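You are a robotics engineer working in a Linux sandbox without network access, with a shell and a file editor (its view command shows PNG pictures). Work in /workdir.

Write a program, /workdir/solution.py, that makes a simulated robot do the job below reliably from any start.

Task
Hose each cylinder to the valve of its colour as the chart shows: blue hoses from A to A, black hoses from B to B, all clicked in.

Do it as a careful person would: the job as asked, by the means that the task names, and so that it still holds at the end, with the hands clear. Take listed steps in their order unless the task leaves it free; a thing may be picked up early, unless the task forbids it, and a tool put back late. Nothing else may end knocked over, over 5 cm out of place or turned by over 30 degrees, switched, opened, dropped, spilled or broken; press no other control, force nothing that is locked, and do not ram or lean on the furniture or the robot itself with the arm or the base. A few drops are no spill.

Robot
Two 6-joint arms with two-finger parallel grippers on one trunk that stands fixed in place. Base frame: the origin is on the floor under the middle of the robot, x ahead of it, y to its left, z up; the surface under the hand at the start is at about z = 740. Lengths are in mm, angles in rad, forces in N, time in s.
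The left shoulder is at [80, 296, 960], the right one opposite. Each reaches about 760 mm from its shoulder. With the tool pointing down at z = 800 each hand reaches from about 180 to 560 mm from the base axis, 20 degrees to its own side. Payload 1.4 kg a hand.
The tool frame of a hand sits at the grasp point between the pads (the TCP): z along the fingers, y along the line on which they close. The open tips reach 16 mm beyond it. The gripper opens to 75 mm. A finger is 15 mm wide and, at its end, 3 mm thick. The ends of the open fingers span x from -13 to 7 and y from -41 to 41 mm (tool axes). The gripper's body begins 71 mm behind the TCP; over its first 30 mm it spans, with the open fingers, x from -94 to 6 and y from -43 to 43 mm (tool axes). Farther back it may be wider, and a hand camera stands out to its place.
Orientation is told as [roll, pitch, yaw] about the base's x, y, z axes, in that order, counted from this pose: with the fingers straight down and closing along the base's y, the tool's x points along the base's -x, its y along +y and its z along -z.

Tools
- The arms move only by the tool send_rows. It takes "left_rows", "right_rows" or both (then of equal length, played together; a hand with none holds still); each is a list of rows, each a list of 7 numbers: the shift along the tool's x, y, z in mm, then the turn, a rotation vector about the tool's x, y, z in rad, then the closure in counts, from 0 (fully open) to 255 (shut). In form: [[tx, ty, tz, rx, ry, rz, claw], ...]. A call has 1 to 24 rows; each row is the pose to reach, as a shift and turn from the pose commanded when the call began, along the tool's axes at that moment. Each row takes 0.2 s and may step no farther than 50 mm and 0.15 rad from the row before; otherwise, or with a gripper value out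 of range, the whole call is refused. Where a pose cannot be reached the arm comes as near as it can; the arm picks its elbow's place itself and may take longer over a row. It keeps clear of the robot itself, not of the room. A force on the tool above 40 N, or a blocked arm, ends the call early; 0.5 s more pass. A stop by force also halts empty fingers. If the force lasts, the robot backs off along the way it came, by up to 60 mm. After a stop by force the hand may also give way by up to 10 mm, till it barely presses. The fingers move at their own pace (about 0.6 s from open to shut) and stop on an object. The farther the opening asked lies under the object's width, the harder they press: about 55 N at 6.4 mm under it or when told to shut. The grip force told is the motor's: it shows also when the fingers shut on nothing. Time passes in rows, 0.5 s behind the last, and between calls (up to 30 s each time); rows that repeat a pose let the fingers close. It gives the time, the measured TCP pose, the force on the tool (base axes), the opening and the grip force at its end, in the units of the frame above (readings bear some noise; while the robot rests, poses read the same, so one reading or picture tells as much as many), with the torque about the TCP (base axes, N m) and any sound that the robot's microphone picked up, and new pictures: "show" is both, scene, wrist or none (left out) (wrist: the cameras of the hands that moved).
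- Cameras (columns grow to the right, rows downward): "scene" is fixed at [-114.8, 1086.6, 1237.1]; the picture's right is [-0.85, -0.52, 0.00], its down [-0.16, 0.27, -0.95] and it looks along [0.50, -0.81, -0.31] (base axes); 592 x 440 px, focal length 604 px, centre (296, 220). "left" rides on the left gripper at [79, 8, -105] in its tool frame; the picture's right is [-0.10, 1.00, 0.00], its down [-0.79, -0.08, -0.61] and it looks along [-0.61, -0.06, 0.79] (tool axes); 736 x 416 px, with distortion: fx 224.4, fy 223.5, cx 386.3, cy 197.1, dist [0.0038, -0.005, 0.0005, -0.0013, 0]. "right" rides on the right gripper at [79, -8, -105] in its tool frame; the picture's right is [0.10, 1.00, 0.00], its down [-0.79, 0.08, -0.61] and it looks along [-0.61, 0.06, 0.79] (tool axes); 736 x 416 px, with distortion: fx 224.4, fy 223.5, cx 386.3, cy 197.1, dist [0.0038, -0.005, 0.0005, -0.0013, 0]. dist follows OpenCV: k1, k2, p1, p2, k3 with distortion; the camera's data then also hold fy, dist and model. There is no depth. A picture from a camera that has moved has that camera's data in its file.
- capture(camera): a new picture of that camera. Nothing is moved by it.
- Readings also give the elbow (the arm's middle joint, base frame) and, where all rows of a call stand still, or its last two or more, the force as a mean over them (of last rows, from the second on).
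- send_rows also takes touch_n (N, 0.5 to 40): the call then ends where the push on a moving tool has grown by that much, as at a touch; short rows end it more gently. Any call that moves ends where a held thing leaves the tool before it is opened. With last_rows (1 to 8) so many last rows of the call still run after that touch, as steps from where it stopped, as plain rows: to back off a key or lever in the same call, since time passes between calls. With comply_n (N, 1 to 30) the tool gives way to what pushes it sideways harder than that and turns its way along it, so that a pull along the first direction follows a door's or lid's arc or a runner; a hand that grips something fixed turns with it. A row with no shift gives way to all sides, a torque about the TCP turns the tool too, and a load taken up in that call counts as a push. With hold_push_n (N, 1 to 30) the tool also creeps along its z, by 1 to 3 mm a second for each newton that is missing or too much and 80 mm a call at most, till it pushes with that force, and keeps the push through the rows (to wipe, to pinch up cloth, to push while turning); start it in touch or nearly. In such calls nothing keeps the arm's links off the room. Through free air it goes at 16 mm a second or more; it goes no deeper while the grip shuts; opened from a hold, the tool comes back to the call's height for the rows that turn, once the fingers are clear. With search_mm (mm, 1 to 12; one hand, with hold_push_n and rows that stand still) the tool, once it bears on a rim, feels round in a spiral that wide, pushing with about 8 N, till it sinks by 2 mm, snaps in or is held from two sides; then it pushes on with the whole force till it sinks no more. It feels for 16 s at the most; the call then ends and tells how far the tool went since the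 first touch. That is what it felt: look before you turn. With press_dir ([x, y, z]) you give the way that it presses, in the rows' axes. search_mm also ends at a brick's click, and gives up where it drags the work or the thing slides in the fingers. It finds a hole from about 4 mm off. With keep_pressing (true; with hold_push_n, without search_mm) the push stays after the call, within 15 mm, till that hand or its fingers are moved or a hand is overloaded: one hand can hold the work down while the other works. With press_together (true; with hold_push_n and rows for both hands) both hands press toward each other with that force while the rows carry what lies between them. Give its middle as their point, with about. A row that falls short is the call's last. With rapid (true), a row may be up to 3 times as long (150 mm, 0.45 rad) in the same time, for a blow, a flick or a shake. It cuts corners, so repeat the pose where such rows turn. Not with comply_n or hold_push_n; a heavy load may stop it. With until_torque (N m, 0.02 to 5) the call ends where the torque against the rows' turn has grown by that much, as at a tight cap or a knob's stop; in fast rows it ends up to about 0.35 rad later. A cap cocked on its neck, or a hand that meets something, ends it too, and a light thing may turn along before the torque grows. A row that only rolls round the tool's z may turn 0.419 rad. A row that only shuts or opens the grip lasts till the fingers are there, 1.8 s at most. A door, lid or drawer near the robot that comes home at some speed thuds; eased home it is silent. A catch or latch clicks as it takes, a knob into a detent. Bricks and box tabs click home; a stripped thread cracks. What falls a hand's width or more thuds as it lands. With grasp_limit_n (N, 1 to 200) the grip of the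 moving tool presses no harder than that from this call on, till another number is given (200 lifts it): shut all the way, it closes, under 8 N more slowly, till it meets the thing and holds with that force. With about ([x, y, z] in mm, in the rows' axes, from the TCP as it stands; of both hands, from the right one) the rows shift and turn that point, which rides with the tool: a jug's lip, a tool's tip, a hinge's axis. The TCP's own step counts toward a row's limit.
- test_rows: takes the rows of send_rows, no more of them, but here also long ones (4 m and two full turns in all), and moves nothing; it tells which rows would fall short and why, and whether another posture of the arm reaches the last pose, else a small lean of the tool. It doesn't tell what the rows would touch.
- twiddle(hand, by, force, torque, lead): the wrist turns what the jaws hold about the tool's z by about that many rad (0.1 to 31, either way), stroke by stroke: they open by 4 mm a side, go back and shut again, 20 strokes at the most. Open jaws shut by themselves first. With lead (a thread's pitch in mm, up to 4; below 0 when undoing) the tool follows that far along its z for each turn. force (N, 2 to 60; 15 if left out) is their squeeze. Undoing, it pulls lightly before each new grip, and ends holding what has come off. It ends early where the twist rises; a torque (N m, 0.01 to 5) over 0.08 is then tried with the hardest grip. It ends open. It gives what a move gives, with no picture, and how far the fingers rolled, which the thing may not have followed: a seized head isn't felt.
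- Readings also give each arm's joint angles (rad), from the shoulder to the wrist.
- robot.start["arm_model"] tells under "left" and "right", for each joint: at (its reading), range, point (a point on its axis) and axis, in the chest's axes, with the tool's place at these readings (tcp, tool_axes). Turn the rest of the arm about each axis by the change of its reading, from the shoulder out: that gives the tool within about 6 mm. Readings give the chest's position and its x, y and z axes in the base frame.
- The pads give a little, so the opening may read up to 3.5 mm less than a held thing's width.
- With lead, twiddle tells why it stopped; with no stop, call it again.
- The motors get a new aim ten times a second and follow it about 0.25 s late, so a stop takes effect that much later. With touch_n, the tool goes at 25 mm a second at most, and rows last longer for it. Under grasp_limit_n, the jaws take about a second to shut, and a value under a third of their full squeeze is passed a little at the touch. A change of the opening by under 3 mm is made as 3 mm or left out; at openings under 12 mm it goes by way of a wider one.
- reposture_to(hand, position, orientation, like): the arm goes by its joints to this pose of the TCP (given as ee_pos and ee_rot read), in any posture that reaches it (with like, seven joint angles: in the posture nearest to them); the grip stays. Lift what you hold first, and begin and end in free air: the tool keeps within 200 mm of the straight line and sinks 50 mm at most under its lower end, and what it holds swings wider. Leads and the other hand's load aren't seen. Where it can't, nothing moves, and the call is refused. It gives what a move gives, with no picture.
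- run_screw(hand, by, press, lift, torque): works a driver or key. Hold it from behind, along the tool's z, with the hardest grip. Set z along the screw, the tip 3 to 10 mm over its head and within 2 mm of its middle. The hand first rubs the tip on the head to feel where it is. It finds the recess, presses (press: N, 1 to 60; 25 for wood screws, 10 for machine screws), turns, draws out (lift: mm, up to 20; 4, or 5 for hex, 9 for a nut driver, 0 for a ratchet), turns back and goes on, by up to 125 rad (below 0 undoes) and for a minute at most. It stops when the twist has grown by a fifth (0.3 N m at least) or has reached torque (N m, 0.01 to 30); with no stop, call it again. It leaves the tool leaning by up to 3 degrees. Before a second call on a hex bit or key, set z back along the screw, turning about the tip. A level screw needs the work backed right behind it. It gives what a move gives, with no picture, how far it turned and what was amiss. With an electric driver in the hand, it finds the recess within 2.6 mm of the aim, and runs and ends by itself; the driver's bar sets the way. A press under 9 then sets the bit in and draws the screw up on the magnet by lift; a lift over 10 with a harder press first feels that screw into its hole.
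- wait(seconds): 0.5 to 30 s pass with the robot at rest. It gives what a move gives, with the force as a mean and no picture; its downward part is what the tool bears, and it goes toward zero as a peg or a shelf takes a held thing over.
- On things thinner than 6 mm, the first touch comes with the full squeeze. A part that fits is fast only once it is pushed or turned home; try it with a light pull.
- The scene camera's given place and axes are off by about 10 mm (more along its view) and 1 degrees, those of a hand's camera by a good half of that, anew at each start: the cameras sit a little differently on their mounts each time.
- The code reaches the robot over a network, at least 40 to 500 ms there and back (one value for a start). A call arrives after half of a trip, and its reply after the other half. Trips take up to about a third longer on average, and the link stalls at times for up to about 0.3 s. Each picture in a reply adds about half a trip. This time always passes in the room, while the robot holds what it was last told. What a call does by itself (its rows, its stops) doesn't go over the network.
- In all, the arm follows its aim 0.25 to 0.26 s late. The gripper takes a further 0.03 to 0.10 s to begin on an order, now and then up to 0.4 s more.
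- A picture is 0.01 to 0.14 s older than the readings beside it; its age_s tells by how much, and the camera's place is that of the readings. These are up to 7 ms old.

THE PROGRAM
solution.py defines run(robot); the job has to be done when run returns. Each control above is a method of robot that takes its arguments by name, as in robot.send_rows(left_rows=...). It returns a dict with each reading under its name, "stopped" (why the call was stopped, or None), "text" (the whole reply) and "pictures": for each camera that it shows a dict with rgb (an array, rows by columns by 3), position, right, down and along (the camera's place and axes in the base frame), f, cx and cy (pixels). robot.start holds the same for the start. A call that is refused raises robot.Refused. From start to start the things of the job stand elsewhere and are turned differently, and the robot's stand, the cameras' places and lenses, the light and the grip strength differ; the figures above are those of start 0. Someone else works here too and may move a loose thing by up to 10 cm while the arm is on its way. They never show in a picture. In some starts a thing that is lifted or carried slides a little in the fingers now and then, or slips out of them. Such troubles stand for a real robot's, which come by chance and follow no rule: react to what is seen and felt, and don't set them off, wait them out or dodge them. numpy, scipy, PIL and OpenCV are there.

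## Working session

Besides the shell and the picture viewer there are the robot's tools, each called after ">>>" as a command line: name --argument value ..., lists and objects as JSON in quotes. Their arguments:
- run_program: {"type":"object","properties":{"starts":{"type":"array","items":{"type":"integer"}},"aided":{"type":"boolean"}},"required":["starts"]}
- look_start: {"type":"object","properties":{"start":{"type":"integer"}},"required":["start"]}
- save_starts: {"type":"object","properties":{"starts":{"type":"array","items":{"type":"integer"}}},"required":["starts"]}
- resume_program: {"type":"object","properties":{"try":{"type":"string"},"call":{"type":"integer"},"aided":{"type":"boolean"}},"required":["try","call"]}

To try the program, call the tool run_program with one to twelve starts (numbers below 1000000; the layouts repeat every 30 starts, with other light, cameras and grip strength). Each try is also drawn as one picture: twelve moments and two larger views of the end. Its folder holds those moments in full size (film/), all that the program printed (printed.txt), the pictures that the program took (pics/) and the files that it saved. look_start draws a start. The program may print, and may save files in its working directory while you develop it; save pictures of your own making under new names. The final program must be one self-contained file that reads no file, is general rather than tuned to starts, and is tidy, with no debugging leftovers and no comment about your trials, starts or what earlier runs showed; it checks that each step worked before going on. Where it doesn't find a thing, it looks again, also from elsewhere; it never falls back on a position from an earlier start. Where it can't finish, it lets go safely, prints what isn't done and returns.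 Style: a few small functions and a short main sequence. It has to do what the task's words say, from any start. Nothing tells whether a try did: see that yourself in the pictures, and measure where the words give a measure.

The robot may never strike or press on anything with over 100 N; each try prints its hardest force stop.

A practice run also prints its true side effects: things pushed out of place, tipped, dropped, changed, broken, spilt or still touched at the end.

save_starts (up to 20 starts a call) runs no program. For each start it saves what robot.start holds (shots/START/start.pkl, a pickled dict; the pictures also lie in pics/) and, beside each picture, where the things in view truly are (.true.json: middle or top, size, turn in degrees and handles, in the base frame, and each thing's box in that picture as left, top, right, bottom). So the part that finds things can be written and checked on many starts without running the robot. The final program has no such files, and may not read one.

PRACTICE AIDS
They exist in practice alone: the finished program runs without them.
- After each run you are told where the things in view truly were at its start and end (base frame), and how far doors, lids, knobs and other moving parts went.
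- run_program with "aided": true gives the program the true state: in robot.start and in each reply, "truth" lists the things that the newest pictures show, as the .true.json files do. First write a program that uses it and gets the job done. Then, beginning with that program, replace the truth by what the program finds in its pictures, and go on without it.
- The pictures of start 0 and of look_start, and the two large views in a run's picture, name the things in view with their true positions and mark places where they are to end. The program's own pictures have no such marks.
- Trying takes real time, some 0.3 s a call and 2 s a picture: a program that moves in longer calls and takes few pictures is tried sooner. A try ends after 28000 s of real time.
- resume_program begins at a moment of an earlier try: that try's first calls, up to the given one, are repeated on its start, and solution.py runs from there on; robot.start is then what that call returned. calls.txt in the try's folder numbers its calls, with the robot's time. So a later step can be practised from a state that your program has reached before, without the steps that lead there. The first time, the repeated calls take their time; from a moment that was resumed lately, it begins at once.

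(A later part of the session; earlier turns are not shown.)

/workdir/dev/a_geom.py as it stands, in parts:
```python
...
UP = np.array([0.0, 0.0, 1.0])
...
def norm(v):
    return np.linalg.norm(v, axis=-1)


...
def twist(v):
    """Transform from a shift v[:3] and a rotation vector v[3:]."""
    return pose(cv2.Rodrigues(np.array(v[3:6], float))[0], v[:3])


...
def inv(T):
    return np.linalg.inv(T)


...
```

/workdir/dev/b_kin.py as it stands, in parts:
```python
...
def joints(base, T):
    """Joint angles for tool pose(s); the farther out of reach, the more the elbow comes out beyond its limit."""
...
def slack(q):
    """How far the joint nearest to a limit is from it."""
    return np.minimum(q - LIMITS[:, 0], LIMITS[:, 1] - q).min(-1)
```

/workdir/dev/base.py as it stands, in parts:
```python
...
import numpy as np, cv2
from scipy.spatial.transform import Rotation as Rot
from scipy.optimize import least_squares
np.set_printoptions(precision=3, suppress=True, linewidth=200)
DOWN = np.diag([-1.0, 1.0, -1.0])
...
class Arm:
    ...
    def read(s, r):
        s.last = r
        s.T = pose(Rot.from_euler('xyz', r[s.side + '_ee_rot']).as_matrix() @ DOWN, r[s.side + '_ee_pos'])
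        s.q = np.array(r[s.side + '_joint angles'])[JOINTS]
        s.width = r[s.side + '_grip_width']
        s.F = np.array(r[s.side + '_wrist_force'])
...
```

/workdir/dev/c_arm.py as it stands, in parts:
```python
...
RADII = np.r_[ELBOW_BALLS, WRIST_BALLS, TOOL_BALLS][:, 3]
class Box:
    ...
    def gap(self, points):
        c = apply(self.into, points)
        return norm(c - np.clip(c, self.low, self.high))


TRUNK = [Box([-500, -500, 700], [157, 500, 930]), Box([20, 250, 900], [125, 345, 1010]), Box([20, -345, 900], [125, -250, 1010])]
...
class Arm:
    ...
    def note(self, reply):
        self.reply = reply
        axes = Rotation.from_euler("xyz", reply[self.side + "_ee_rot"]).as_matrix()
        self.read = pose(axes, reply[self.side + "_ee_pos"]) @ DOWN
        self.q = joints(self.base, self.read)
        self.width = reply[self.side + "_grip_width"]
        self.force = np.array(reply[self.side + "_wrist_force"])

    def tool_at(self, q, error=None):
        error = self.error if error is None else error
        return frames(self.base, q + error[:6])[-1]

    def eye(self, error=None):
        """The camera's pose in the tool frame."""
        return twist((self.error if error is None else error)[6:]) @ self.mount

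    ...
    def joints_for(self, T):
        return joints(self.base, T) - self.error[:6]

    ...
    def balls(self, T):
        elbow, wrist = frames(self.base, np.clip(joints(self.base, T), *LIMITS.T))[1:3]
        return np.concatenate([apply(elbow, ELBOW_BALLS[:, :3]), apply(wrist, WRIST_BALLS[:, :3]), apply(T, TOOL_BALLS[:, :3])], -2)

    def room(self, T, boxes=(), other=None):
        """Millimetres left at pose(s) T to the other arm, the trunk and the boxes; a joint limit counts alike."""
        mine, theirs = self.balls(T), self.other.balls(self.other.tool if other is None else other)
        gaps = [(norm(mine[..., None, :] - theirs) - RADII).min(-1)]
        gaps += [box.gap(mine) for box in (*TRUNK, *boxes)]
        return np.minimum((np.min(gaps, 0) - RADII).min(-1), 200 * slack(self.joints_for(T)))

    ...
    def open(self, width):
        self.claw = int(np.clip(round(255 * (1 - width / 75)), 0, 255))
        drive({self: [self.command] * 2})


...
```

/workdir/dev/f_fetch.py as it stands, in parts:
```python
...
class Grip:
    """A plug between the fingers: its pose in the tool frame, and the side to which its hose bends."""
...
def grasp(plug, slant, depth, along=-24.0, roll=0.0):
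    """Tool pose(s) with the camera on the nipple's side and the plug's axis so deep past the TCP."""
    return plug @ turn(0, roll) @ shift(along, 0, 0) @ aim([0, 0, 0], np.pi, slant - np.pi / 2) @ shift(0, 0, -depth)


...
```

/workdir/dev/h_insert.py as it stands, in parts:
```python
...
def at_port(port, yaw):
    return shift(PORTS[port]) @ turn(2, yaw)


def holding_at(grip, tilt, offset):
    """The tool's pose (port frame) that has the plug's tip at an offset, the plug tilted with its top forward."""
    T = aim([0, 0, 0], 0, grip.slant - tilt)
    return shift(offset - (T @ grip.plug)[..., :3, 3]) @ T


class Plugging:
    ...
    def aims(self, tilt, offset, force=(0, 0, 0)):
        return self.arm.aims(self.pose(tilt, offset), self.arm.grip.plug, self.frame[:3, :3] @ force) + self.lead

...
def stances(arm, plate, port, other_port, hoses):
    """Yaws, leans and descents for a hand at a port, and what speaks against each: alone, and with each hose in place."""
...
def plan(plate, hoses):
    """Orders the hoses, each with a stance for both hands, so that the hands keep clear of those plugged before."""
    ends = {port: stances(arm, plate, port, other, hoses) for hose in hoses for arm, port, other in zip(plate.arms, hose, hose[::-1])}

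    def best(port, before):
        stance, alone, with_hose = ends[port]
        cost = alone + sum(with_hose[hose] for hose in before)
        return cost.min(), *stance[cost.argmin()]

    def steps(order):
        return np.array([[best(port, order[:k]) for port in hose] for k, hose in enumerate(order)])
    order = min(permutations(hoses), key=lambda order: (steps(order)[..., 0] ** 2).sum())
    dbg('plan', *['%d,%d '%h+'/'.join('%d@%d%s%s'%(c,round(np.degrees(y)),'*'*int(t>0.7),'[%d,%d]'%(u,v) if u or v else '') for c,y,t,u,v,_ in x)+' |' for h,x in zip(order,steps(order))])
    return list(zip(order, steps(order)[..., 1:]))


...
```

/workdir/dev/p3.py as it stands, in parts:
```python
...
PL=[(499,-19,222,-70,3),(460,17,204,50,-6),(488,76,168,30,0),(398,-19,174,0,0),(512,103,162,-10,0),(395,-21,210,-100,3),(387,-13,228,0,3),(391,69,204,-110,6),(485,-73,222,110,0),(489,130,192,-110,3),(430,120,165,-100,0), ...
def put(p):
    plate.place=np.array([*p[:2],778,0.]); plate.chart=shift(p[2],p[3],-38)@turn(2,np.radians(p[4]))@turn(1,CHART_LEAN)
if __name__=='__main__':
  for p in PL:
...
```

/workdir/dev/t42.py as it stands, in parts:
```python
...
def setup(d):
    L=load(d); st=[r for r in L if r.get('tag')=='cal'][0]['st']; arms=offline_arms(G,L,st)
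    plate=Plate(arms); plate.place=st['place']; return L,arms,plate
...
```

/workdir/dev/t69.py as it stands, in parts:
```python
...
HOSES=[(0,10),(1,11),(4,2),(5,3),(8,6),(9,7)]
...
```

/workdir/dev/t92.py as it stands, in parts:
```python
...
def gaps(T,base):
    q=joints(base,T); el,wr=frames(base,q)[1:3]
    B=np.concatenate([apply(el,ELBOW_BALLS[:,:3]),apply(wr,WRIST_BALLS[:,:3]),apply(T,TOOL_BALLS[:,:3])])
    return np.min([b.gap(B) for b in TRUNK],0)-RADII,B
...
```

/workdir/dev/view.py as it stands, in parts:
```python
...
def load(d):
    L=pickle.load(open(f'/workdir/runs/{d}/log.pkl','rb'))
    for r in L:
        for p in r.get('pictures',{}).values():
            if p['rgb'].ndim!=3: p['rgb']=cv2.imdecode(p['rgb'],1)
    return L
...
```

```bash
cd /workdir/dev; cat view.py | head -40; cat t62.py; python3 - <<'EOF'
import sys; sys.argv=['x']
from view import *
L=load('055_start146')
for r in L:
    if r['n'] in (551,552) and r.get('truth'):
        for t in r['truth']:
            if 'plug' in t['name'] and t['centre'][2]>900: print(r['n'],t)
EOF
```

```text
import pickle, cv2, numpy as np, sys, glob
sys.path.insert(0,'/workdir')
from mont import mont
np.set_printoptions(precision=3, suppress=True, linewidth=220)
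def load(d):
    L=pickle.load(open(f'/workdir/runs/{d}/log.pkl','rb'))
    for r in L:
        for p in r.get('pictures',{}).values():
            if p['rgb'].ndim!=3: p['rgb']=cv2.imdecode(p['rgb'],1)
    return L
def shots(d):
    out=[]
    for r in load(d):
        for c,p in r.get('pictures',{}).items():
            out.append((c,p,r))
    return out
def bgr(p): return np.ascontiguousarray(p['rgb'][:,:,::-1])
def dbg(*a): print(*a)
def keep(*a,**k): pass
class Rb: pass
def offline_arms(G,L,st):
    rb=Rb(); rb.start=dict(L[0]); rb.start['pictures']={s:dict(right=[1,0,0],down=[0,1,0],along=[0,0,1],position=[0,0,0]) for s in('left','right')}
    arms=[G['Arm'](rb,s) for s in('left','right')]
    for a,e,m,q in zip(arms,st['err'],st['mount'],st['q']): a.error=e; a.mount=m; a.q=q
    arms[0].other,arms[1].other=arms[1],arms[0]
    return arms
def crop(rgb,c,w,h,k=2):
    M=np.array([[k,0,-k*(c[0]-w/2)],[0,k,-k*(c[1]-h/2)]],float)
    return cv2.warpAffine(np.ascontiguousarray(np.uint8(np.clip(rgb,0,255))[...,::-1]),M,(int(w*k),int(h*k)),flags=cv2.INTER_CUBIC)
# per plug_in attempt: taker's width, estimate vs truth, first seat, pulses
import pickle,sys,glob,re,numpy as np
np.set_printoptions(precision=1,suppress=True)
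for d in sorted(glob.glob('/workdir/runs/%s_*'%sys.argv[1])):
    if len(sys.argv)>3 and d.split('start')[1] not in sys.argv[3:]: continue
    L=pickle.load(open(d+'/log.pkl','rb'))
    truth={r['n']:r['truth'] for r in L if r.get('truth')}
    rows=[]; cur=None; D=0
    for l in open(d+'/notes.txt'):
        m=re.match(r'\[(\d+) \d+s\] (.*)',l)
        if not m: continue
        w=m[2].replace('[',' ').replace(']',' ').split(); n=int(m[1])
        if w[0]=='STEP':
            h=re.search(r'\(.*?\)',m[2]).group().replace(' ','')
            if cur and h!=cur['h']: cur=None
        if w[0]=='DONE': D=0
        if w[0]=='pinch': D+=1
        if w[0]=='lifted': lifted=float(w[1])
        if w[0]=='take':
            tip=np.array(w[2:5],float); ax=np.array(w[6:9],float); c=tip-19*ax
            k=max((k for k in truth if k<n),default=None)
            t=min((t for t in truth[k] if 'plug' in t['name']),key=lambda t:np.linalg.norm(t['centre']-c)) if k else dict(centre=c,tilt=0,yaw=0)
            cur=dict(h=h,n=n,side=w[1],w=float(w[-1]),e=c-t['centre'],tilt=t['tilt'],yaw=t['yaw'],est=np.degrees(np.arccos(-ax[2])),ax=ax,D=D,lifted=lifted,p='',seat=None,oor=0); rows.append(cur)
        if cur and w[0]=='drag' and w[1]==cur['side'] and cur['seat'] is None: cur['seat']=w[4:7]
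        if cur and w[0]=='pulse': cur['p']+=(w[1][0].upper() if w[1]==cur['side'] else w[1][0])+('*' if w[-1]=='True' else '')
        if cur and 'out of reach' in l: cur['oor']+=1
    for r in rows:
        good=r['p'].count('*')==2 and len(r['p'])<=5
        if sys.argv[2]=='all' or good==(sys.argv[2]=='good'):
            print(d.split('start')[1],r['n'],r['h'],'D%d'%r['D'],r['side'][0],r['w'],'e',r['e'].round().astype(int),'tilt',r['tilt'],'est %.0f'%r['est'],'lift %.1f'%r['lifted'],'seat',r['seat'] and ' '.join(r['seat']),r['p'][:16],'OOR%d'%r['oor'] if r['oor'] else '')
551 {'name': 'blue hose plug', 'centre': [395.0, 246.0, 967.0], 'size': [15.0, 13.0, 38.0], 'yaw': -169.0, 'tilt': 0, 'foot_top_z': [948.0, 986.0]}
551 {'name': 'blue hose plug', 'centre': [526.0, 83.0, 969.0], 'size': [15.0, 13.0, 38.0], 'yaw': -157.0, 'tilt': 8, 'foot_top_z': [949.0, 989.0]}
552 {'name': 'blue hose plug', 'centre': [395.0, 246.0, 967.0], 'size': [15.0, 13.0, 38.0], 'yaw': -169.0, 'tilt': 0, 'foot_top_z': [948.0, 986.0]}
552 {'name': 'blue hose plug', 'centre': [526.0, 83.0, 969.0], 'size': [15.0, 13.0, 38.0], 'yaw': -157.0, 'tilt': 8, 'foot_top_z': [949.0, 989.0]}
```

```bash
cd /workdir/dev; cat > t100.py <<'EOF'
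# true tilt of the held plugs at the top and at the landing against the model's
import pickle,sys,glob,re,numpy as np
def nums(s): return [float(x) for x in re.findall(r'-?\d+\.?\d*',s)]
rows=[]
for d in sorted(glob.glob('/workdir/runs/%s_*'%sys.argv[1])):
    L=pickle.load(open(d+'/log.pkl','rb'))
    truth={r['n']:r['truth'] for r in L if r.get('truth') and r.get('pictures')}
    hov=[r for r in L if r.get('tag')=='hover']
    cur=None
    for l in open(d+'/notes.txt'):
        if not l.startswith('['): continue
        n=int(l[1:].split()[0])
        if '] take ' in l:
            side=l.split()[3]; v=nums(l.split(side)[1]); cur=dict(s=d[-3:],side=side,x=v[0],r=v[-2],w=v[-1],top='',land='',n=n,p=''); rows.append(cur)
            k=max(k for k in truth if k<n); c=np.array(v[:3])-19*np.array(v[3:6])
            t=min((t for t in truth[k] if 'plug' in t['name']),key=lambda t:np.linalg.norm(t['centre']-c),default=None)
            cur['stand']=t['tilt'] if t and np.linalg.norm(t['centre']-c)<30 else None
        if not cur: continue
        if '] top ' in l and not cur['top']:
            ts={tuple(t['centre']):t['tilt'] for k in (n-1,n) for t in truth.get(k,[]) if 'plug' in t['name'] and t['centre'][2]>815}
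            ts=sorted(ts.items(),key=lambda t:-t[0][1])
            if len(ts)==2: cur['top']='%d|%d'%(ts[cur['side']=='right'][1],ts[cur['side']=='left'][1])
            else: cur['top']='?'
        if '] land '+cur['side'] in l and not cur['land']:
            h=[h for h in hov if h['n']==n][0]; c=(h['plug']@[-19,0,0,1])[:3]
            t=min((t for t in truth[n] if 'plug' in t['name']),key=lambda t:np.linalg.norm(t['centre']-c))
            cur['land']='%+.0f'%(t['tilt']-np.degrees(np.arccos(-h['plug'][2,0]))) if np.linalg.norm(t['centre']-c)<25 and t['tilt']>6 else '?'
        if '] pulse '+cur['side'] in l: cur['p']+='*' if 'True' in l else '.'
for r in sorted(rows,key=lambda r:(r['r'],r['side'])):
    if r['top'] and (r['top']!='?' or r['land']!='?'): print(r['s'],r['side'][0],r['r'],r['w'],'stand',r['stand'],'top',r['top'],'land',r['land'],r['p'][:8])
EOF
python3 t100.py 055 | column -c 160
```

```text
bash: column: command not found
Exception ignored on flushing sys.stdout:
BrokenPipeError: [Errno 32] Broken pipe
```

```bash
cd /workdir/dev; python3 t100.py 055 | paste - - -
```

```text
123 l 0.0 13.4 stand 12 top 0|1 land -0 *	123 l 0.0 13.4 stand 13 top 0|1 land -0 *	127 l 0.0 13.3 stand 15 top 3|1 land +3 *
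138 l 0.0 13.7 stand 11 top 2|1 land -2 *	141 l 0.0 11.8 stand 13 top 1|0 land ? *	141 l 0.0 13.3 stand 11 top 4|1 land -5 *
142 l 0.0 13.6 stand 12 top 2|0 land -2 *	144 l 0.0 13.5 stand 16 top 2|1 land +1 *	145 l 0.0 13.2 stand 11 top 1|2 land -1 *
145 l 0.0 11.9 stand 12 top 4|2 land -5 *	146 l 0.0 13.5 stand 12 top 1|3 land -0 *	148 l 0.0 13.7 stand 13 top 0|0 land -1 ..*
148 l 0.0 13.3 stand 14 top 1|0 land +1 .*	149 l 0.0 13.0 stand 14 top 0|0 land -1 *	149 l 0.0 13.3 stand 13 top ? land -1 *
123 r 0.0 13.4 stand 11 top 2|1 land -3 *	127 r 0.0 13.6 stand 16 top 1|0 land +0 *	138 r 0.0 13.4 stand 14 top 1|0 land +1 *
141 r 0.0 13.7 stand 12 top 1|1 land ? *	141 r 0.0 13.7 stand 13 top 0|2 land ? *	141 r 0.0 13.3 stand 14 top 1|1 land -2 *
142 r 0.0 13.6 stand 10 top 1|1 land -1 *	142 r 0.0 13.6 stand 13 top 2|1 land -3 *	145 r 0.0 13.5 stand 13 top 1|0 land -1 *
145 r 0.0 13.8 stand 13 top 3|1 land -3 *	148 r 0.0 13.7 stand 13 top 1|0 land -1 *	148 r 0.0 13.7 stand 14 top 2|1 land -2 *
148 r 0.0 13.3 stand 17 top 5|1 land -5 ....*	149 r 0.0 13.6 stand 14 top 1|1 land +0 *	149 r 0.0 13.6 stand 12 top 1|1 land -1 *
149 r 0.0 13.6 stand 13 top 0|1 land -1 *	138 l 0.5 13.4 stand 12 top 1|1 land -0 ..*	147 l 0.5 13.8 stand None top ? land +0 *
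147 l 0.5 13.5 stand 12 top 1|0 land -0 *	147 l 0.5 13.8 stand 12 top 0|1 land -1 *	123 r 0.5 12.2 stand 14 top ? land +1 *
123 r 0.5 12.2 stand 14 top 1|1 land +0 *	138 r 0.5 13.4 stand 14 top 2|1 land +1 *	138 r 0.5 13.4 stand 13 top 1|1 land +0 *
140 r 0.5 12.0 stand 14 top 4|6 land +4 	146 r 0.5 13.5 stand 12 top 0|1 land -1 .*	146 r 0.5 13.5 stand 12 top ? land -0 *
147 r 0.5 12.0 stand 14 top 1|1 land +1 *	147 r 0.5 13.5 stand 14 top 1|1 land +1 *	147 r 0.5 13.5 stand 13 top 1|1 land +0 *
127 l 1.0 13.3 stand 14 top 4|2 land +4 .*	140 l 1.0 13.2 stand 14 top 5|0 land +4 .*	144 l 1.0 13.5 stand 13 top 7|0 land +6 ..*
144 l 1.0 13.2 stand 13 top 8|0 land ? 	127 r 1.0 13.6 stand 13 top 2|1 land +1 .*	127 r 1.0 13.6 stand 13 top 3|1 land +3 *
140 r 1.0 13.5 stand 13 top 4|1 land +4 .*	140 r 1.0 13.5 stand 13 top 3|1 land +3 .*	140 r 1.0 13.5 stand 37 top 13|6 land +13 ........
144 r 1.0 13.5 stand 13 top 5|1 land +3 .*	144 r 1.0 13.5 stand 11 top 5|1 land +4 .*	144 r 1.0 13.5 stand 13 top ? land +6 ..*
145 r 1.0 13.5 stand 13 top 1|3 land -0 .*	146 r 1.0 11.9 stand 11 top 8|0 land -8 ........	
```

```bash
cd /workdir/dev; cat > ed100.py <<'EOF'
s=open('t100.py').read()
s=s.replace("            k=max(k for k in truth if k<n)","""            from scipy.spatial.transform import Rotation as Ro
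            rep=[r for r in L if r['n']==n and r.get('call')][0]; R=Ro.from_euler('xyz',rep[side+'_ee_rot']).as_matrix(); cur['psi']=np.degrees(np.arcsin(R[1,1])); cur['roll']=np.degrees(np.arcsin(R[2,1]))
            k=max(k for k in truth if k<n)""").replace("'stand',r['stand']","'x%.0f psi %.0f roll %.0f'%(r['x'],r['psi'],r['roll'])").replace("(r['r'],r['side'])","(r['r'],r['psi'])").replace("'top',r['top'],","")
open('t101.py','w').write(s)
EOF
python3 ed100.py; python3 t101.py 055 | paste - - -
```

```text
123 l 0.0 13.4 x266 psi -7 roll 9 land -0 *	138 l 0.0 13.7 x246 psi -7 roll 8 land -2 *	123 l 0.0 13.4 x262 psi -6 roll 8 land -0 *
145 r 0.0 13.5 x298 psi -5 roll -12 land -1 *	141 r 0.0 13.7 x313 psi -5 roll -11 land ? *	141 r 0.0 13.3 x320 psi -4 roll -11 land -2 *
142 l 0.0 13.6 x264 psi -4 roll 7 land -2 *	141 r 0.0 13.7 x316 psi -4 roll -10 land ? *	123 r 0.0 13.4 x268 psi -4 roll -9 land -3 *
142 r 0.0 13.6 x268 psi -4 roll -10 land -3 *	149 r 0.0 13.6 x316 psi -4 roll -12 land +0 *	149 r 0.0 13.6 x302 psi -3 roll -10 land -1 *
149 r 0.0 13.6 x302 psi -3 roll -8 land -1 *	148 r 0.0 13.7 x294 psi -3 roll -12 land -2 *	148 r 0.0 13.7 x304 psi -3 roll -12 land -1 *
148 r 0.0 13.3 x298 psi -3 roll -16 land -5 ....*	142 r 0.0 13.6 x259 psi -2 roll -5 land -1 *	145 r 0.0 13.8 x302 psi -2 roll -16 land -3 *
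127 l 0.0 13.3 x265 psi -1 roll -11 land +3 *	144 l 0.0 13.5 x269 psi -0 roll -5 land +1 *	138 r 0.0 13.4 x312 psi -0 roll 8 land +1 *
145 l 0.0 11.9 x299 psi 2 roll 7 land -5 *	141 l 0.0 13.3 x319 psi 3 roll 4 land -5 *	146 l 0.0 13.5 x314 psi 4 roll -11 land -0 *
127 r 0.0 13.6 x266 psi 4 roll 13 land +0 *	148 l 0.0 13.3 x299 psi 4 roll 7 land +1 .*	145 l 0.0 13.2 x299 psi 4 roll 4 land -1 *
149 l 0.0 13.3 x300 psi 5 roll 6 land -1 *	149 l 0.0 13.0 x306 psi 5 roll 4 land -1 *	141 l 0.0 11.8 x316 psi 5 roll 5 land ? *
148 l 0.0 13.7 x300 psi 7 roll 6 land -1 ..*	138 l 0.5 13.4 x257 psi -5 roll 8 land -0 ..*	147 l 0.5 13.8 x247 psi -5 roll 6 land -1 *
147 l 0.5 13.5 x248 psi -5 roll 5 land -0 *	147 l 0.5 13.8 x248 psi -5 roll 5 land +0 *	147 r 0.5 12.0 x249 psi -4 roll -6 land +1 *
123 r 0.5 12.2 x263 psi -4 roll -5 land +1 *	123 r 0.5 12.2 x258 psi -4 roll -5 land +0 *	147 r 0.5 13.5 x252 psi -4 roll -6 land +0 *
147 r 0.5 13.5 x253 psi -4 roll -6 land +1 *	146 r 0.5 13.5 x252 psi -3 roll -6 land -0 *	146 r 0.5 13.5 x250 psi -3 roll -5 land -1 .*
138 r 0.5 13.4 x250 psi -1 roll -6 land +0 *	138 r 0.5 13.4 x253 psi -1 roll -5 land +1 *	140 r 0.5 12.0 x262 psi 2 roll -4 land +4 
140 l 1.0 13.2 x231 psi -4 roll 2 land +4 .*	127 l 1.0 13.3 x224 psi -3 roll -1 land +4 .*	144 l 1.0 13.2 x234 psi -2 roll 4 land ? 
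144 l 1.0 13.5 x230 psi -2 roll 4 land +6 ..*	144 r 1.0 13.5 x228 psi -1 roll -2 land +4 .*	144 r 1.0 13.5 x229 psi -1 roll -2 land +3 .*
146 r 1.0 11.9 x248 psi -1 roll -1 land -8 ........	144 r 1.0 13.5 x226 psi -0 roll -3 land +6 ..*	140 r 1.0 13.5 x274 psi 1 roll 3 land +3 .*
140 r 1.0 13.5 x223 psi 1 roll 3 land +4 .*	145 r 1.0 13.5 x368 psi 2 roll -5 land -0 .*	127 r 1.0 13.6 x231 psi 3 roll 5 land +1 .*
127 r 1.0 13.6 x225 psi 3 roll 5 land +3 *	140 r 1.0 13.5 x263 psi 38 roll 24 land +13 ........	
```

```bash
cd /workdir/dev; cat > t102.py <<'EOF'
# commanded against read joints
from t42 import *
import sys
L,arms,plate=setup(sys.argv[1]); side=sys.argv[2]; a,b=map(int,sys.argv[3:5]); arm=arms[side=='right']
st=[r for r in L if r.get('st') and r['n']<=a][-1]; cmd=st['st']['cmd'][side=='right']
for r in L:
    if r['n']<=st['n'] or not r.get('call'): continue
    if r['n']>b: break
    rows=r['kw'].get(side+'_rows')
    if rows:
        allq=np.array([joints(arm.base,cmd@twist(x[:6])) for x in rows]); cmd=cmd@twist(rows[-1][:6]); arm.note(r)
        if r['n']>=a: print(r['n'],len(rows),'q',arm.q.round(2),'cmd-q',((allq[-1]-arm.q)*1000).round(),'F',arm.force.round(),'slack %.2f room %.0f'%(slack(allq).min(),arm.room(arm.tool_at(allq)).min()),'elb',np.round(r[side+'_elbow']))
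    if r['call']=='reposture_to' and r['kw']['hand']==side: arm.note(r); cmd=arm.read
EOF
python3 t102.py 055_start127 left 920 951; python3 -c "
from view import *
print(load('055_start127')[0]['arm_model']['left']['range'])"
```

```text
921 2 q [-0.65  0.31  0.58 -1.59 -0.31 -0.32] cmd-q [ 10.  24.  38. 159.  36.  -0.] F [ 3. -5.  3.] slack 0.62 room 66 elb [ 141.  238. 1211.]
923 2 q [-0.65  0.31  0.58 -1.59 -0.32 -0.32] cmd-q [ 12.  24.  41. 161.  50.   0.] F [ 1. -5.  4.] slack 0.62 room 66 elb [ 141.  238. 1211.]
925 2 q [-0.66  0.32  0.58 -1.59 -0.31 -0.32] cmd-q [  9.  40.  41. 153.  45.  -1.] F [ 1. -3.  7.] slack 0.62 room 64 elb [ 142.  237. 1211.]
926 17 q [-0.58  0.37  0.83 -2.17 -0.48 -0.29] cmd-q [  4.  42.  30. 133.  37.  23.] F [1. 0. 9.] slack 0.37 room 29 elb [ 157.  237. 1206.]
927 9 q [-0.58  0.37  0.82 -2.15 -0.48 -0.29] cmd-q [  3.  36.  26. 112.  36.  23.] F [-1.  2. 12.] slack 0.36 room 25 elb [ 157.  237. 1206.]
947 8 q [-0.57  0.37  0.82 -2.15 -0.48 -0.29] cmd-q [ -0.  39.  26. 108.  38.  22.] F [-0.  1.  9.] slack 0.34 room -1 elb [ 157.  237. 1206.]
948 6 q [-0.56  0.41  0.86 -2.29 -0.48 -0.27] cmd-q [  1.  37.  24. 130.   9.  24.] F [ 1. -1.  8.] slack 0.35 room 24 elb [ 165.  234. 1202.]
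949 9 q [-0.54  0.41  0.84 -2.26 -0.51 -0.28] cmd-q [  2.  38.  24. 119.  26.  18.] F [-1.  1.  8.] slack 0.33 room 9 elb [ 167.  236. 1202.]
950 4 q [-0.54  0.38  0.83 -2.23 -0.54 -0.28] cmd-q [ 6. -1. -1. 13. 16. 10.] F [-1. -2. -0.] slack 0.39 room 35 elb [ 162.  239. 1205.]
951 10 q [-0.59  0.29  0.7  -1.86 -0.43 -0.3 ] cmd-q [ 0. -8. -2. -9.  0.  3.] F [-1.  0. -0.] slack 0.43 room 49 elb [ 139.  247. 1213.]
[[-2.58309, 3.01942], [-1.53589, 2.05949], [0.0, 0.0], [0.03491, 3.05433], [-1.53589, 1.53589], [0.03491, 3.10669], [-2.05949, 2.05949]]
```

```bash
cd /workdir/dev; cat p3.py; cat > p6.py <<'EOF'
from p3 import *
def orders(p):
    put(p)
    ends = {port: stances(arm, plate, port, other, HOSES) for hose in HOSES for arm, port, other in zip(plate.arms, hose, hose[::-1])}
    def best(port, before):
        stance, alone, with_hose = ends[port]
        cost = alone + sum(with_hose[hose] for hose in before)
        return cost.min(), *stance[cost.argmin()]
    def steps(order): return np.array([[best(port, order[:k]) for port in hose] for k, hose in enumerate(order)])
    res=sorted(((steps(o)[...,0]**2).sum()**.5,o) for o in permutations(HOSES))
    def show(c,order): print('%4d'%c,*['%d,%d '%h+'/'.join('%d@%d%s%s'%(c,round(np.degrees(y)),'*'*int(t>0.7),'[%d,%d]'%(u,v) if u or v else '') for c,y,t,u,v,_ in x)+' |' for h,x in zip(order,steps(order))])
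    print(p[:3]); show(*res[0]); k=0
    for c,o in res:
        if o.index((1,11))<o.index((0,10)):
            show(c,o); k+=1
            if k>4: break
if __name__=='__main__':
    for p in PL:
        if p[0]<470: orders(p)
EOF
python3 p6.py
```

```text
from t69 import *
import time
PL=[(499,-19,222,-70,3),(460,17,204,50,-6),(488,76,168,30,0),(398,-19,174,0,0),(512,103,162,-10,0),(395,-21,210,-100,3),(387,-13,228,0,3),(391,69,204,-110,6),(485,-73,222,110,0),(489,130,192,-110,3),(430,120,165,-100,0),(430,-70,165,0,-5)]
def put(p):
    plate.place=np.array([*p[:2],778,0.]); plate.chart=shift(p[2],p[3],-38)@turn(2,np.radians(p[4]))@turn(1,CHART_LEAN)
if __name__=='__main__':
  for p in PL:
    put(p); print(p[:3],end=' '); t=time.time(); plan(plate,HOSES)
  print(time.time()-t); put(PL[1])
  U=[(9,7),(8,6),(5,3),(0,10),(1,11),(4,2)]
  for port,yaw,before in((6,65,U[:1]),(5,-100,U[:2]),(5,-90,U[:2]),(10,80,U[:3]),(1,-40,U[:4]),(1,-60,U[:4]),(1,-5,U[:4]),(4,-55,U[:5]),(2,55,U[:5]),(9,-70,U[1:5]),(5,-90,[U[i] for i in(0,1,3,4)])):
            h=[h for h in U if port in h][0]; k=h.index(port); s,a,w=stances(arms[k],plate,port,h[1-k],U); i=np.argmin(abs(s-[np.radians(yaw),0.66,0,0,0]).sum(1)); print('   old',port,yaw,[int(w[h][i]) for h in before],end=';')
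(460, 17, 204)
 637 9,7 0@-90/0@90 | 8,6 11@-65/294@55[-30,30] | 5,3 112@-80[-30,-30]/0@90 | 0,10 0@-90/305@80[0,-32] | 1,11 324@-50[-30,-30]/1@80 | 4,2 86@-55[-30,30]/318@35[-30,30] |
2090 1,11 0@-90/0@90 | 0,10 12@-65/1853@75[0,-32] | 9,7 43@-65[0,32]/17@90 | 8,6 11@-65/696@30*[-45,0] | 5,3 578@-95*[-45,0]/0@90 | 4,2 86@-55[-30,30]/318@35[-30,30] |
2205 9,7 0@-90/0@90 | 8,6 11@-65/294@55[-30,30] | 5,3 112@-80[-30,-30]/0@90 | 4,2 42@-55/294@55[-30,30] | 1,11 112@-80[-30,-30]/1@80 | 0,10 42@-55/2158@80[0,-32] |
2205 9,7 0@-90/0@90 | 8,6 11@-65/294@55[-30,30] | 5,3 112@-80[-30,-30]/0@90 | 1,11 1@-100/1@80 | 4,2 42@-55/318@35[-30,30] | 0,10 42@-55/2158@80[0,-32] |
2206 9,7 0@-90/0@90 | 8,6 11@-65/294@55[-30,30] | 1,11 0@-90/1@80 | 5,3 126@-65[-45,0]/0@90 | 4,2 42@-55/318@35[-30,30] | 0,10 42@-55/2158@80[0,-32] |
2206 9,7 0@-90/0@90 | 8,6 11@-65/294@55[-30,30] | 5,3 112@-80[-30,-30]/0@90 | 1,11 1@-100/1@80 | 0,10 12@-65/2158@80[0,-32] | 4,2 86@-55[-30,30]/318@35[-30,30] |
(398, -19, 174)
 831 9,7 0@-90/0@90 | 8,6 11@-65/294@55[-30,30] | 5,3 112@-80[-30,-30]/0@90 | 4,2 42@-55/344@65[0,32] | 0,10 23@-90/305@80[0,-32] | 1,11 614@-65*[-30,-30]/1@80 |
1366 1,11 0@-90/0@90 | 0,10 11@-115/724@115 | 9,7 43@-65[0,32]/17@90 | 8,6 11@-65/900@40*[-45,0] | 5,3 578@-95*[-45,0]/0@90 | 4,2 86@-55[-30,30]/432@65[-30,30] |
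1512 9,7 0@-90/0@90 | 8,6 11@-65/294@55[-30,30] | 5,3 112@-80[-30,-30]/0@90 | 4,2 42@-55/344@65[0,32] | 1,11 112@-80[-30,-30]/1@80 | 0,10 43@-115[0,-32]/1433@115*[0,-32] |
1515 8,6 0@-90/0@90 | 5,3 110@-80[-30,-30]/0@90 | 4,2 42@-55/344@65[0,32] | 1,11 112@-80[-30,-30]/0@90 | 0,10 43@-115[0,-32]/767@115 | 9,7 1249@-105[0,32]/23@75 |
1531 9,7 0@-90/0@90 | 8,6 11@-65/294@55[-30,30] | 5,3 112@-80[-30,-30]/0@90 | 1,11 1@-100/1@80 | 4,2 42@-55/432@65[-30,30] | 0,10 43@-115[0,-32]/1433@115*[0,-32] |
1532 9,7 0@-90/0@90 | 8,6 11@-65/294@55[-30,30] | 1,11 0@-90/1@80 | 5,3 126@-65[-45,0]/0@90 | 4,2 42@-55/432@65[-30,30] | 0,10 43@-115[0,-32]/1433@115*[0,-32] |
(395, -21, 210)
 831 9,7 0@-90/0@90 | 8,6 11@-65/294@55[-30,30] | 5,3 112@-80[-30,-30]/0@90 | 4,2 42@-55/344@65[0,32] | 0,10 23@-90/305@80[0,-32] | 1,11 614@-65*[-30,-30]/1@80 |
1331 1,11 0@-90/0@90 | 0,10 11@-115/653@115 | 9,7 43@-65[0,32]/17@90 | 8,6 11@-65/901@45*[-45,0] | 5,3 578@-95*[-45,0]/0@90 | 4,2 86@-55[-30,30]/432@65[-30,30] |
1378 9,7 0@-90/0@90 | 8,6 11@-65/294@55[-30,30] | 5,3 112@-80[-30,-30]/0@90 | 4,2 42@-55/344@65[0,32] | 1,11 112@-80[-30,-30]/1@80 | 0,10 43@-115[0,-32]/1290@115*[0,-32] |
1398 9,7 0@-90/0@90 | 8,6 11@-65/294@55[-30,30] | 5,3 112@-80[-30,-30]/0@90 | 1,11 1@-100/1@80 | 4,2 42@-55/432@65[-30,30] | 0,10 43@-115[0,-32]/1290@115*[0,-32] |
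1399 9,7 0@-90/0@90 | 8,6 11@-65/294@55[-30,30] | 1,11 0@-90/1@80 | 5,3 126@-65[-45,0]/0@90 | 4,2 42@-55/432@65[-30,30] | 0,10 43@-115[0,-32]/1290@115*[0,-32] |
1400 9,7 0@-90/0@90 | 8,6 11@-65/294@55[-30,30] | 5,3 112@-80[-30,-30]/0@90 | 1,11 1@-100/1@80 | 0,10 11@-115/1290@115*[0,-32] | 4,2 86@-55[-30,30]/432@65[-30,30] |
(387, -13, 228)
1519 9,7 0@-90/0@90 | 8,6 11@-65/294@55[-30,30] | 5,3 112@-80[-30,-30]/0@90 | 4,2 42@-55/1019@70[0,32] | 0,10 23@-90/305@80[0,-32] | 1,11 1037@-70[-30,-30]/1@80 |
1561 4,2 0@-90/0@90 | 5,3 827@-115[0,32]/0@90 | 8,6 0@-90/305@80[0,-32] | 1,11 112@-80[-30,-30]/0@90 | 0,10 43@-115[0,-32]/542@115 | 9,7 1162@-110[0,32]/23@75 |
1615 9,7 0@-90/0@90 | 8,6 11@-65/294@55[-30,30] | 5,3 112@-80[-30,-30]/0@90 | 4,2 42@-55/1019@70[0,32] | 1,11 112@-80[-30,-30]/1@80 | 0,10 43@-115[0,-32]/1206@115*[0,-32] |
1647 8,6 0@-90/0@90 | 5,3 110@-80[-30,-30]/0@90 | 4,2 42@-55/1019@70[0,32] | 1,11 112@-80[-30,-30]/0@90 | 0,10 43@-115[0,-32]/542@115 | 9,7 1162@-110[0,32]/23@75 |
1671 5,3 0@-90/0@90 | 4,2 11@-65/1019@70[0,32] | 8,6 0@-90/305@80[0,-32] | 1,11 112@-80[-30,-30]/0@90 | 0,10 43@-115[0,-32]/542@115 | 9,7 1162@-110[0,32]/23@75 |
1672 5,3 0@-90/0@90 | 8,6 0@-90/304@80[0,-32] | 4,2 42@-55/1019@70[0,32] | 1,11 112@-80[-30,-30]/0@90 | 0,10 43@-115[0,-32]/542@115 | 9,7 1162@-110[0,32]/23@75 |
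(391, 69, 204)
 831 9,7 0@-90/0@90 | 8,6 11@-65/294@55[-30,30] | 5,3 112@-80[-30,-30]/0@90 | 4,2 42@-55/344@65[0,32] | 0,10 23@-90/305@80[0,-32] | 1,11 614@-65*[-30,-30]/1@80 |
1107 9,7 0@-90/0@90 | 8,6 11@-65/294@55[-30,30] | 5,3 112@-80[-30,-30]/0@90 | 4,2 42@-55/344@65[0,32] | 1,11 112@-80[-30,-30]/1@80 | 0,10 47@-65/996@115*[-45,0] |
1126 1,11 0@-90/0@90 | 0,10 12@-65/462@115 | 9,7 43@-65[0,32]/17@90 | 8,6 11@-65/722@35*[-45,0] | 5,3 578@-95*[-45,0]/0@90 | 4,2 86@-55[-30,30]/432@65[-30,30] |
1132 9,7 0@-90/0@90 | 8,6 11@-65/294@55[-30,30] | 5,3 112@-80[-30,-30]/0@90 | 1,11 1@-100/1@80 | 4,2 42@-55/432@65[-30,30] | 0,10 47@-65/996@115*[-45,0] |
1134 9,7 0@-90/0@90 | 8,6 11@-65/294@55[-30,30] | 1,11 0@-90/1@80 | 5,3 126@-65[-45,0]/0@90 | 4,2 42@-55/432@65[-30,30] | 0,10 47@-65/996@115*[-45,0] |
1134 9,7 0@-90/0@90 | 8,6 11@-65/294@55[-30,30] | 5,3 112@-80[-30,-30]/0@90 | 1,11 1@-100/1@80 | 0,10 12@-65/996@115*[-45,0] | 4,2 86@-55[-30,30]/432@65[-30,30] |
(430, 120, 165)
 723 9,7 0@-90/0@90 | 8,6 11@-65/294@55[-30,30] | 5,3 112@-80[-30,-30]/0@90 | 0,10 0@-85/325@80[-30,-30] | 1,11 429@-55[-30,-30]/1@80 | 4,2 86@-55[-30,30]/355@55[-30,30] |
2099 1,11 0@-90/0@90 | 0,10 12@-65/1854@75[0,-32] | 9,7 43@-65[0,32]/17@90 | 8,6 11@-65/696@30*[-45,0] | 5,3 590@-90*[-45,0]/0@90 | 4,2 86@-55[-30,30]/355@55[-30,30] |
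2367 9,7 0@-90/0@90 | 8,6 11@-65/294@55[-30,30] | 5,3 112@-80[-30,-30]/0@90 | 4,2 42@-55/294@55[-30,30] | 1,11 112@-80[-30,-30]/1@80 | 0,10 42@-55/2324@85*[0,-32] |
2373 9,7 0@-90/0@90 | 8,6 11@-65/294@55[-30,30] | 5,3 112@-80[-30,-30]/0@90 | 1,11 3@-95/1@80 | 4,2 42@-55/355@55[-30,30] | 0,10 42@-55/2324@85*[0,-32] |
2374 9,7 0@-90/0@90 | 8,6 11@-65/294@55[-30,30] | 1,11 0@-90/1@80 | 5,3 126@-65[-45,0]/0@90 | 4,2 42@-55/355@55[-30,30] | 0,10 42@-55/2324@85*[0,-32] |
2374 9,7 0@-90/0@90 | 8,6 11@-65/294@55[-30,30] | 5,3 112@-80[-30,-30]/0@90 | 1,11 3@-95/1@80 | 0,10 12@-65/2324@85*[0,-32] | 4,2 86@-55[-30,30]/355@55[-30,30] |
(430, -70, 165)
 653 9,7 0@-90/0@90 | 8,6 11@-65/294@55[-30,30] | 5,3 112@-80[-30,-30]/0@90 | 4,2 42@-55/294@55[-30,30] | 0,10 23@-90/305@80[0,-32] | 1,11 382@-50[-30,-30]/1@80 |
1844 1,11 0@-90/0@90 | 0,10 11@-115/1563@105 | 9,7 43@-65[0,32]/17@90 | 8,6 11@-65/696@30*[-45,0] | 5,3 578@-95*[-45,0]/0@90 | 4,2 86@-55[-30,30]/355@55[-30,30] |
2084 9,7 0@-90/0@90 | 8,6 11@-65/294@55[-30,30] | 5,3 112@-80[-30,-30]/0@90 | 4,2 42@-55/294@55[-30,30] | 1,11 112@-80[-30,-30]/1@80 | 0,10 42@-55/2035@105*[0,-32] |
2091 9,7 0@-90/0@90 | 8,6 11@-65/294@55[-30,30] | 5,3 112@-80[-30,-30]/0@90 | 1,11 1@-100/1@80 | 4,2 42@-55/355@55[-30,30] | 0,10 42@-55/2035@105*[0,-32] |
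2091 9,7 0@-90/0@90 | 8,6 11@-65/294@55[-30,30] | 1,11 0@-90/1@80 | 5,3 126@-65[-45,0]/0@90 | 4,2 42@-55/355@55[-30,30] | 0,10 42@-55/2035@105*[0,-32] |
2092 9,7 0@-90/0@90 | 8,6 11@-65/294@55[-30,30] | 5,3 112@-80[-30,-30]/0@90 | 1,11 1@-100/1@80 | 0,10 11@-115/2035@105*[0,-32] | 4,2 86@-55[-30,30]/355@55[-30,30] |
```

```bash
cd /workdir/dev; cat > p7.py <<'EOF'
from p3 import *
arm=arms[0]
for p in [(398,-19,174,0,0),(391,69,204,-110,6),(413,69,204,-110,6)]:
  put(p); print(p[:2])
  for slant in (53,56,59,63):
    grip = Grip(inv(grasp(np.eye(4), np.radians(slant), 8)), 0); out=[]
    for yaw in (-70,-65,-60,-55,-50,-45,-40):
        T=plate.T@at_port(1,np.radians(yaw))@holding_at(grip,0,[0,0,-6]); best=None
        for f in range(0,30,1):
            A=arm.tool_at(arm.aims(T,grip.plug,-f*UP)); b=arm.balls(A); gaps=np.array([box.gap(b)-RADII for box in TRUNK]); sl=200*slack(arm.joints_for(A))
            if min(gaps.min(),sl)<-2: break
            best=f
        i=np.unravel_index(gaps.argmin(),gaps.shape)
        out.append('%d:%s(%s)'%(yaw,best,'J' if sl<gaps.min() else 'b%d,%d'%i))
    print('  ',slant,*out)
EOF
python3 p7.py; grep -l "out of reach" ../runs/05[235]_*/notes.txt | head -20; grep -h "out of reach" ../runs/05[235]_*/notes.txt | sed -E 's/.*row [0-9]+: //; s/[0-9.]+/N/g' | sort | uniq -c
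```

```text
(398, -19)
   53 -70:29(b0,17) -65:26(b0,17) -60:22(b0,17) -55:19(b0,17) -50:17(b0,17) -45:15(b0,17) -40:13(b0,17)
   56 -70:28(b0,17) -65:24(b0,17) -60:21(b0,17) -55:18(b0,17) -50:16(b0,17) -45:14(b0,17) -40:12(b0,17)
   59 -70:27(b0,17) -65:23(b0,17) -60:20(b0,17) -55:18(b0,17) -50:16(b0,17) -45:10(b0,2) -40:5(b0,2)
   63 -70:26(b0,17) -65:23(b0,17) -60:20(b0,17) -55:13(b0,2) -50:3(b0,2) -45:None(b0,2) -40:None(b0,2)
(391, 69)
   53 -70:29(b0,17) -65:24(b0,17) -60:20(b0,17) -55:17(b0,17) -50:14(b0,17) -45:11(b0,17) -40:9(b0,17)
   56 -70:29(b0,17) -65:23(b0,17) -60:19(b0,17) -55:16(b0,17) -50:13(b0,17) -45:11(b0,17) -40:7(b0,2)
   59 -70:28(b0,17) -65:23(b0,17) -60:19(b0,17) -55:16(b0,17) -50:8(b0,2) -45:None(b0,2) -40:None(b0,2)
   63 -70:27(b0,17) -65:23(b0,17) -60:17(b0,2) -55:2(b0,2) -50:None(b0,2) -45:None(b0,2) -40:None(b0,2)
(413, 69)
   53 -70:29(b0,17) -65:29(b0,17) -60:25(b0,17) -55:21(b0,17) -50:18(b0,17) -45:16(b0,17) -40:14(b0,17)
   56 -70:29(b0,17) -65:29(b0,17) -60:24(b0,17) -55:21(b0,17) -50:18(b0,17) -45:15(b0,17) -40:13(b0,17)
   59 -70:29(b0,17) -65:28(b0,17) -60:24(b0,17) -55:20(b0,17) -50:17(b0,17) -45:15(b0,17) -40:10(b0,2)
   63 -70:29(b0,17) -65:27(b0,17) -60:23(b0,17) -55:20(b0,17) -50:13(b0,2) -45:2(b0,2) -40:None(b0,2)
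../runs/052_start113/notes.txt
../runs/052_start74/notes.txt
../runs/052_start81/notes.txt
../runs/052_start92/notes.txt
../runs/052_start95/notes.txt
../runs/053_start121/notes.txt
../runs/053_start127/notes.txt
../runs/053_start130/notes.txt
../runs/053_start133/notes.txt
../runs/053_start136/notes.txt
../runs/053_start137/notes.txt
../runs/053_start71/notes.txt
../runs/053_start92/notes.txt
../runs/055_start140/notes.txt
../runs/055_start142/notes.txt
     24 [N Ns] MISHAP the free plug is out of reach
      4 the arm can't take that pose from this posture; short by N mm and N rad)
    105 the arm would meet the robot's body; short by N mm and N rad)
      1 the arm would meet the robot's body; short by N mm and N rad) | stopped in row N (left hand): the arm was blocked; the commanded pose is now the measured one
      1 the arm would meet the robot's body; short by N mm and N rad) | stopped in row N (right hand): the arm was blocked; the commanded pose is now the measured one
```

```bash
cd /workdir/dev; grep -h "snap" ../runs/055_start147/notes.txt | head -5; cat t93.py; python3 - <<'EOF'
import sys; sys.argv=['x']
from view import *
L=load('055_start147')
r=[r for r in L if 'snap' in r.get('text','')][0]; print(r['text']); print([k for k in r])
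EOF
```

```text
[119 188s]   >> heard: snap
[121 192s]   >> heard: snap
[258 373s]   >> heard: snap
[260 376s]   >> heard: snap
[386 531s]   >> heard: snap
# pulse sequences by taker/picker and grip width
import glob,re,sys,numpy as np,collections
R=[]
for d in sorted(sum((glob.glob('/workdir/runs/%s_*'%r) for r in sys.argv[1].split(',')),[])):
    info={}; seq={}
    for l in open(d+'/notes.txt'):
        m=re.match(r'\[(\d+) \d+s\] (.*)',l)
        if not m: continue
        w=m[2].replace('[',' ').replace(']',' ').split()
        if w[0]=='STEP': h=re.search(r'\(.*?\)',m[2]).group().replace(' ','')
        if w[0]=='pick': info[w[1]]=['P',float(w[-4]),0]
        if w[0]=='take': info[w[1]]=['T',float(w[-1]),np.degrees(np.arccos(-float(w[8])))]
        if w[0]=='drag': seq[w[1]]=[]
        if w[0]=='pulse':
            s=seq[w[1]]
            if not s: R.append((d.split('/')[-1].replace('start',''),m[1],h,w[1][0],*info[w[1]],s))
            s.append((float(w[2]),float(w[-2]),w[-1]=='True'))
C=collections.defaultdict(list)
for r in R: C[r[4],r[5]<12.5].append(r)
for k,v in sorted(C.items()):
    print(k,len(v),'first click',sum(r[-1][0][2] for r in v),'never',sum(not r[-1][-1][2] for r in v))
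    for r in v:
        if len(r[-1])>1: print('  ',*r[:4],r[5],'%.0f'%r[6],' '.join('%.0f:%.1f%s'%(a,b,'*'*c) for a,b,c in r[-1]))
t: 188.1
left_ee_pos: [505.2, 49.8, 797.9]
left_ee_rot: [0.124, -1.046, -1.698]
left_wrist_force: [-1.7, 0.0, 7.9]
left_torque: [-0.09, -0.01, -0.01]
left_grip_width: 13.8
left_grasp_force: 52.4
left_joint angles: [0.283, 0.86, 0.0, 1.578, 0.227, 0.593, -1.086]
left_elbow: [271.1, 239.0, 1132.0]
right_ee_pos: [452.8, -154.8, 805.7]
right_ee_rot: [-0.096, -1.005, 1.675]
right_wrist_force: [-0.4, 2.3, 7.2]
right_torque: [0.02, -0.03, -0.02]
right_grip_width: 13.5
right_grasp_force: 52.5
right_joint angles: [0.072, 0.681, 0.0, 1.819, 0.515, 0.567, -1.482]
right_elbow: [246.1, -287.0, 1164.9]
left joints allow a turn about the tool's z of: [0.873, -3.316]
chest position: [-0.2, 0.1, 960.1]
chest axes: [[1.0, 0.0, 0.0002], [0.0, 1.0, -0.0001], [-0.0002, 0.0001, 1.0]]
heard: snap
['stopped', 'text', 't', 'left_ee_pos', 'left_ee_rot', 'left_wrist_force', 'left_torque', 'left_grip_width', 'left_grasp_force', 'left_joint angles', 'left_elbow', 'right_ee_pos', 'right_ee_rot', 'right_wrist_force', 'right_torque', 'right_grip_width', 'right_grasp_force', 'right_joint angles', 'right_elbow', "left joints allow a turn about the tool's z of", 'chest position', 'chest axes', 'heard', 'truth', 'pictures', 'call', 'n', 'kw']
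```

```bash
cd /workdir/dev; cat > t103.py <<'EOF'
# picks: how alone the picked hose seemed, and how far other plugs of the table moved by the pick
import pickle,sys,glob,re,numpy as np
def nums(s): return [float(x) for x in re.findall(r'-?\d+\.?\d*',s)]
out=[]
for d in sorted(sum((glob.glob('/workdir/runs/%s_*'%r) for r in sys.argv[1].split(',')),[])):
    seen=[]; cur=None
    for l in open(d+'/notes.txt'):
        if 'STEP' in l and '[]' in l: seen=[]
        if '   plug [' in l:
            v=nums(l.split('plug')[1]); seen.append((np.array(v[:2]),v[6],'True' in l,v[4]))
        if '] pick ' in l:
            p=np.array(nums(l.split('pick')[1])[:2]); c=[s for s in seen if np.linalg.norm(s[0]-p)<12]
            others=[s for s in seen if 12<np.linalg.norm(s[0]-p)<110 and s[2]]
            k=[]
            for s in others:
                if all(np.linalg.norm(s[0]-t)>12 for t in k): k.append(s[0])
            cur=[d.split('/')[-1].replace('_start',':'),l.split()[0][1:],[round((1-s[1])*45) for s in c if s[2]],len(k),'']; out.append(cur)
        if cur and 'MISHAP' in l and len(cur[4])<12: cur[4]+='!'+l.split()[-2][:4]
        if '] top ' in l: cur=None
import collections
print(collections.Counter(min(o[2],default=-1) for o in out))
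for o in out:
    if min(o[2],default=9)>0 and (o[3]>1 or o[4]): print(*o)
EOF
python3 t103.py 053,055 | paste - - -
```

```text
Counter({0: 93, 2: 15, 3: 15, 1: 12, 7: 2, 4: 2, 16: 2, -1: 2, 10: 1, 6: 1, 8: 1, 15: 1, 12: 1, 19: 1, 5: 1})	053:123 473 [2] 2 	053:124 56 [1] 2 
053:127 311 [3] 1 !free!of!of	053:127 415 [1] 1 !of!of!of	053:130 51 [1] 2 
053:133 395 [3] 2 	053:133 554 [3] 1 !of	053:136 395 [3] 3 !free!seen!seen
053:136 653 [8] 1 !free!free!free	053:71 295 [1] 2 !lyin	053:71 353 [16] 1 !free!of!of!meas
055:123 199 [3] 2 	055:140 925 [] 0 !free	055:142 292 [3] 3 !seen!free!free
055:142 372 [2, 2] 0 !free!free!free	055:142 468 [7] 0 !free!free!free	055:142 626 [15] 0 !free!free!free
055:142 713 [] 1 !free!free!free	055:145 367 [12] 2 !righ	055:146 883 [1] 2 
055:148 602 [5, 19] 2 		
```

```bash
cd /workdir/dev; grep -v "stay\|   T " ../runs/055_start140/notes.txt | awk '{n=substr($1,2)+0} n>=586 && n<=926' | sed -E 's/ +/ /g; s/\. / /g' | cut -c1-120 | awk '!/ plug /||/True/' | head -70
```

```text
[586 771s] DONE (4, 2) True
[586 771s] STEP (0, 10) blue []
[596 787s] TIGHT travel left 25.0 25
[614 810s] TIGHT travel right 23.96 25
[635 838s] pinch left [291 459 756.] [0.5 1.4 0.1] 4.2 [0.8 0.5 2.5] to [381 447 766.]
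[643 856s] STEP (0, 10) blue []
[652 867s] TIGHT travel left 24.67 25
[668 886s] TIGHT travel right 24.73 25
[670 890s] TIGHT travel right 22.73 25
[693 919s] pinch left [348 414 756.] [ 0.6 2.4 -0.1] 4.5 [0.7 0.7 1.3] to [436 349 766.]
[701 936s] STEP (0, 10) blue []
[726 967s] TIGHT travel right 24.78 25
[728 970s] TIGHT travel right 23.02 25
[748 997s] pinch left [443 359 756.] [ 0.6 -0.9 -1.1] 4.5 [-0.9 1.1 -0.8] to [381 416 766.]
[756 1014s] STEP (0, 10) blue []
[781 1046s] TIGHT travel right 24.47 25
[783 1049s] TIGHT travel right 21.91 25
[807 1080s] pinch left [359 419 756.] [-2.1 -0.5 -0.5] 4.5 [-0.8 -0.4 2.8] to [306 527 766.]
[815 1098s] STEP (0, 10) blue []
[840 1128s] TIGHT travel right 24.7 25
[842 1132s] TIGHT travel right 22.99 25
[866 1163s] pinch left [314 528 756.] [-0.3 -0.4 1.2] 4.8 [-0.5 -0.4 2 ] to [373 408 766.]
[874 1180s] STEP (0, 10) blue []
[899 1211s] TIGHT travel right 24.77 25
[901 1214s] TIGHT travel right 22.83 25
[925 1244s] pick left [215 301 747.] clutter 0 1 miss [-1.7 -0.3 -1.9] 13.5 [-0.8 -0.1 2.3]
[926 1248s] STEP (0, 10) blue ['left']
```

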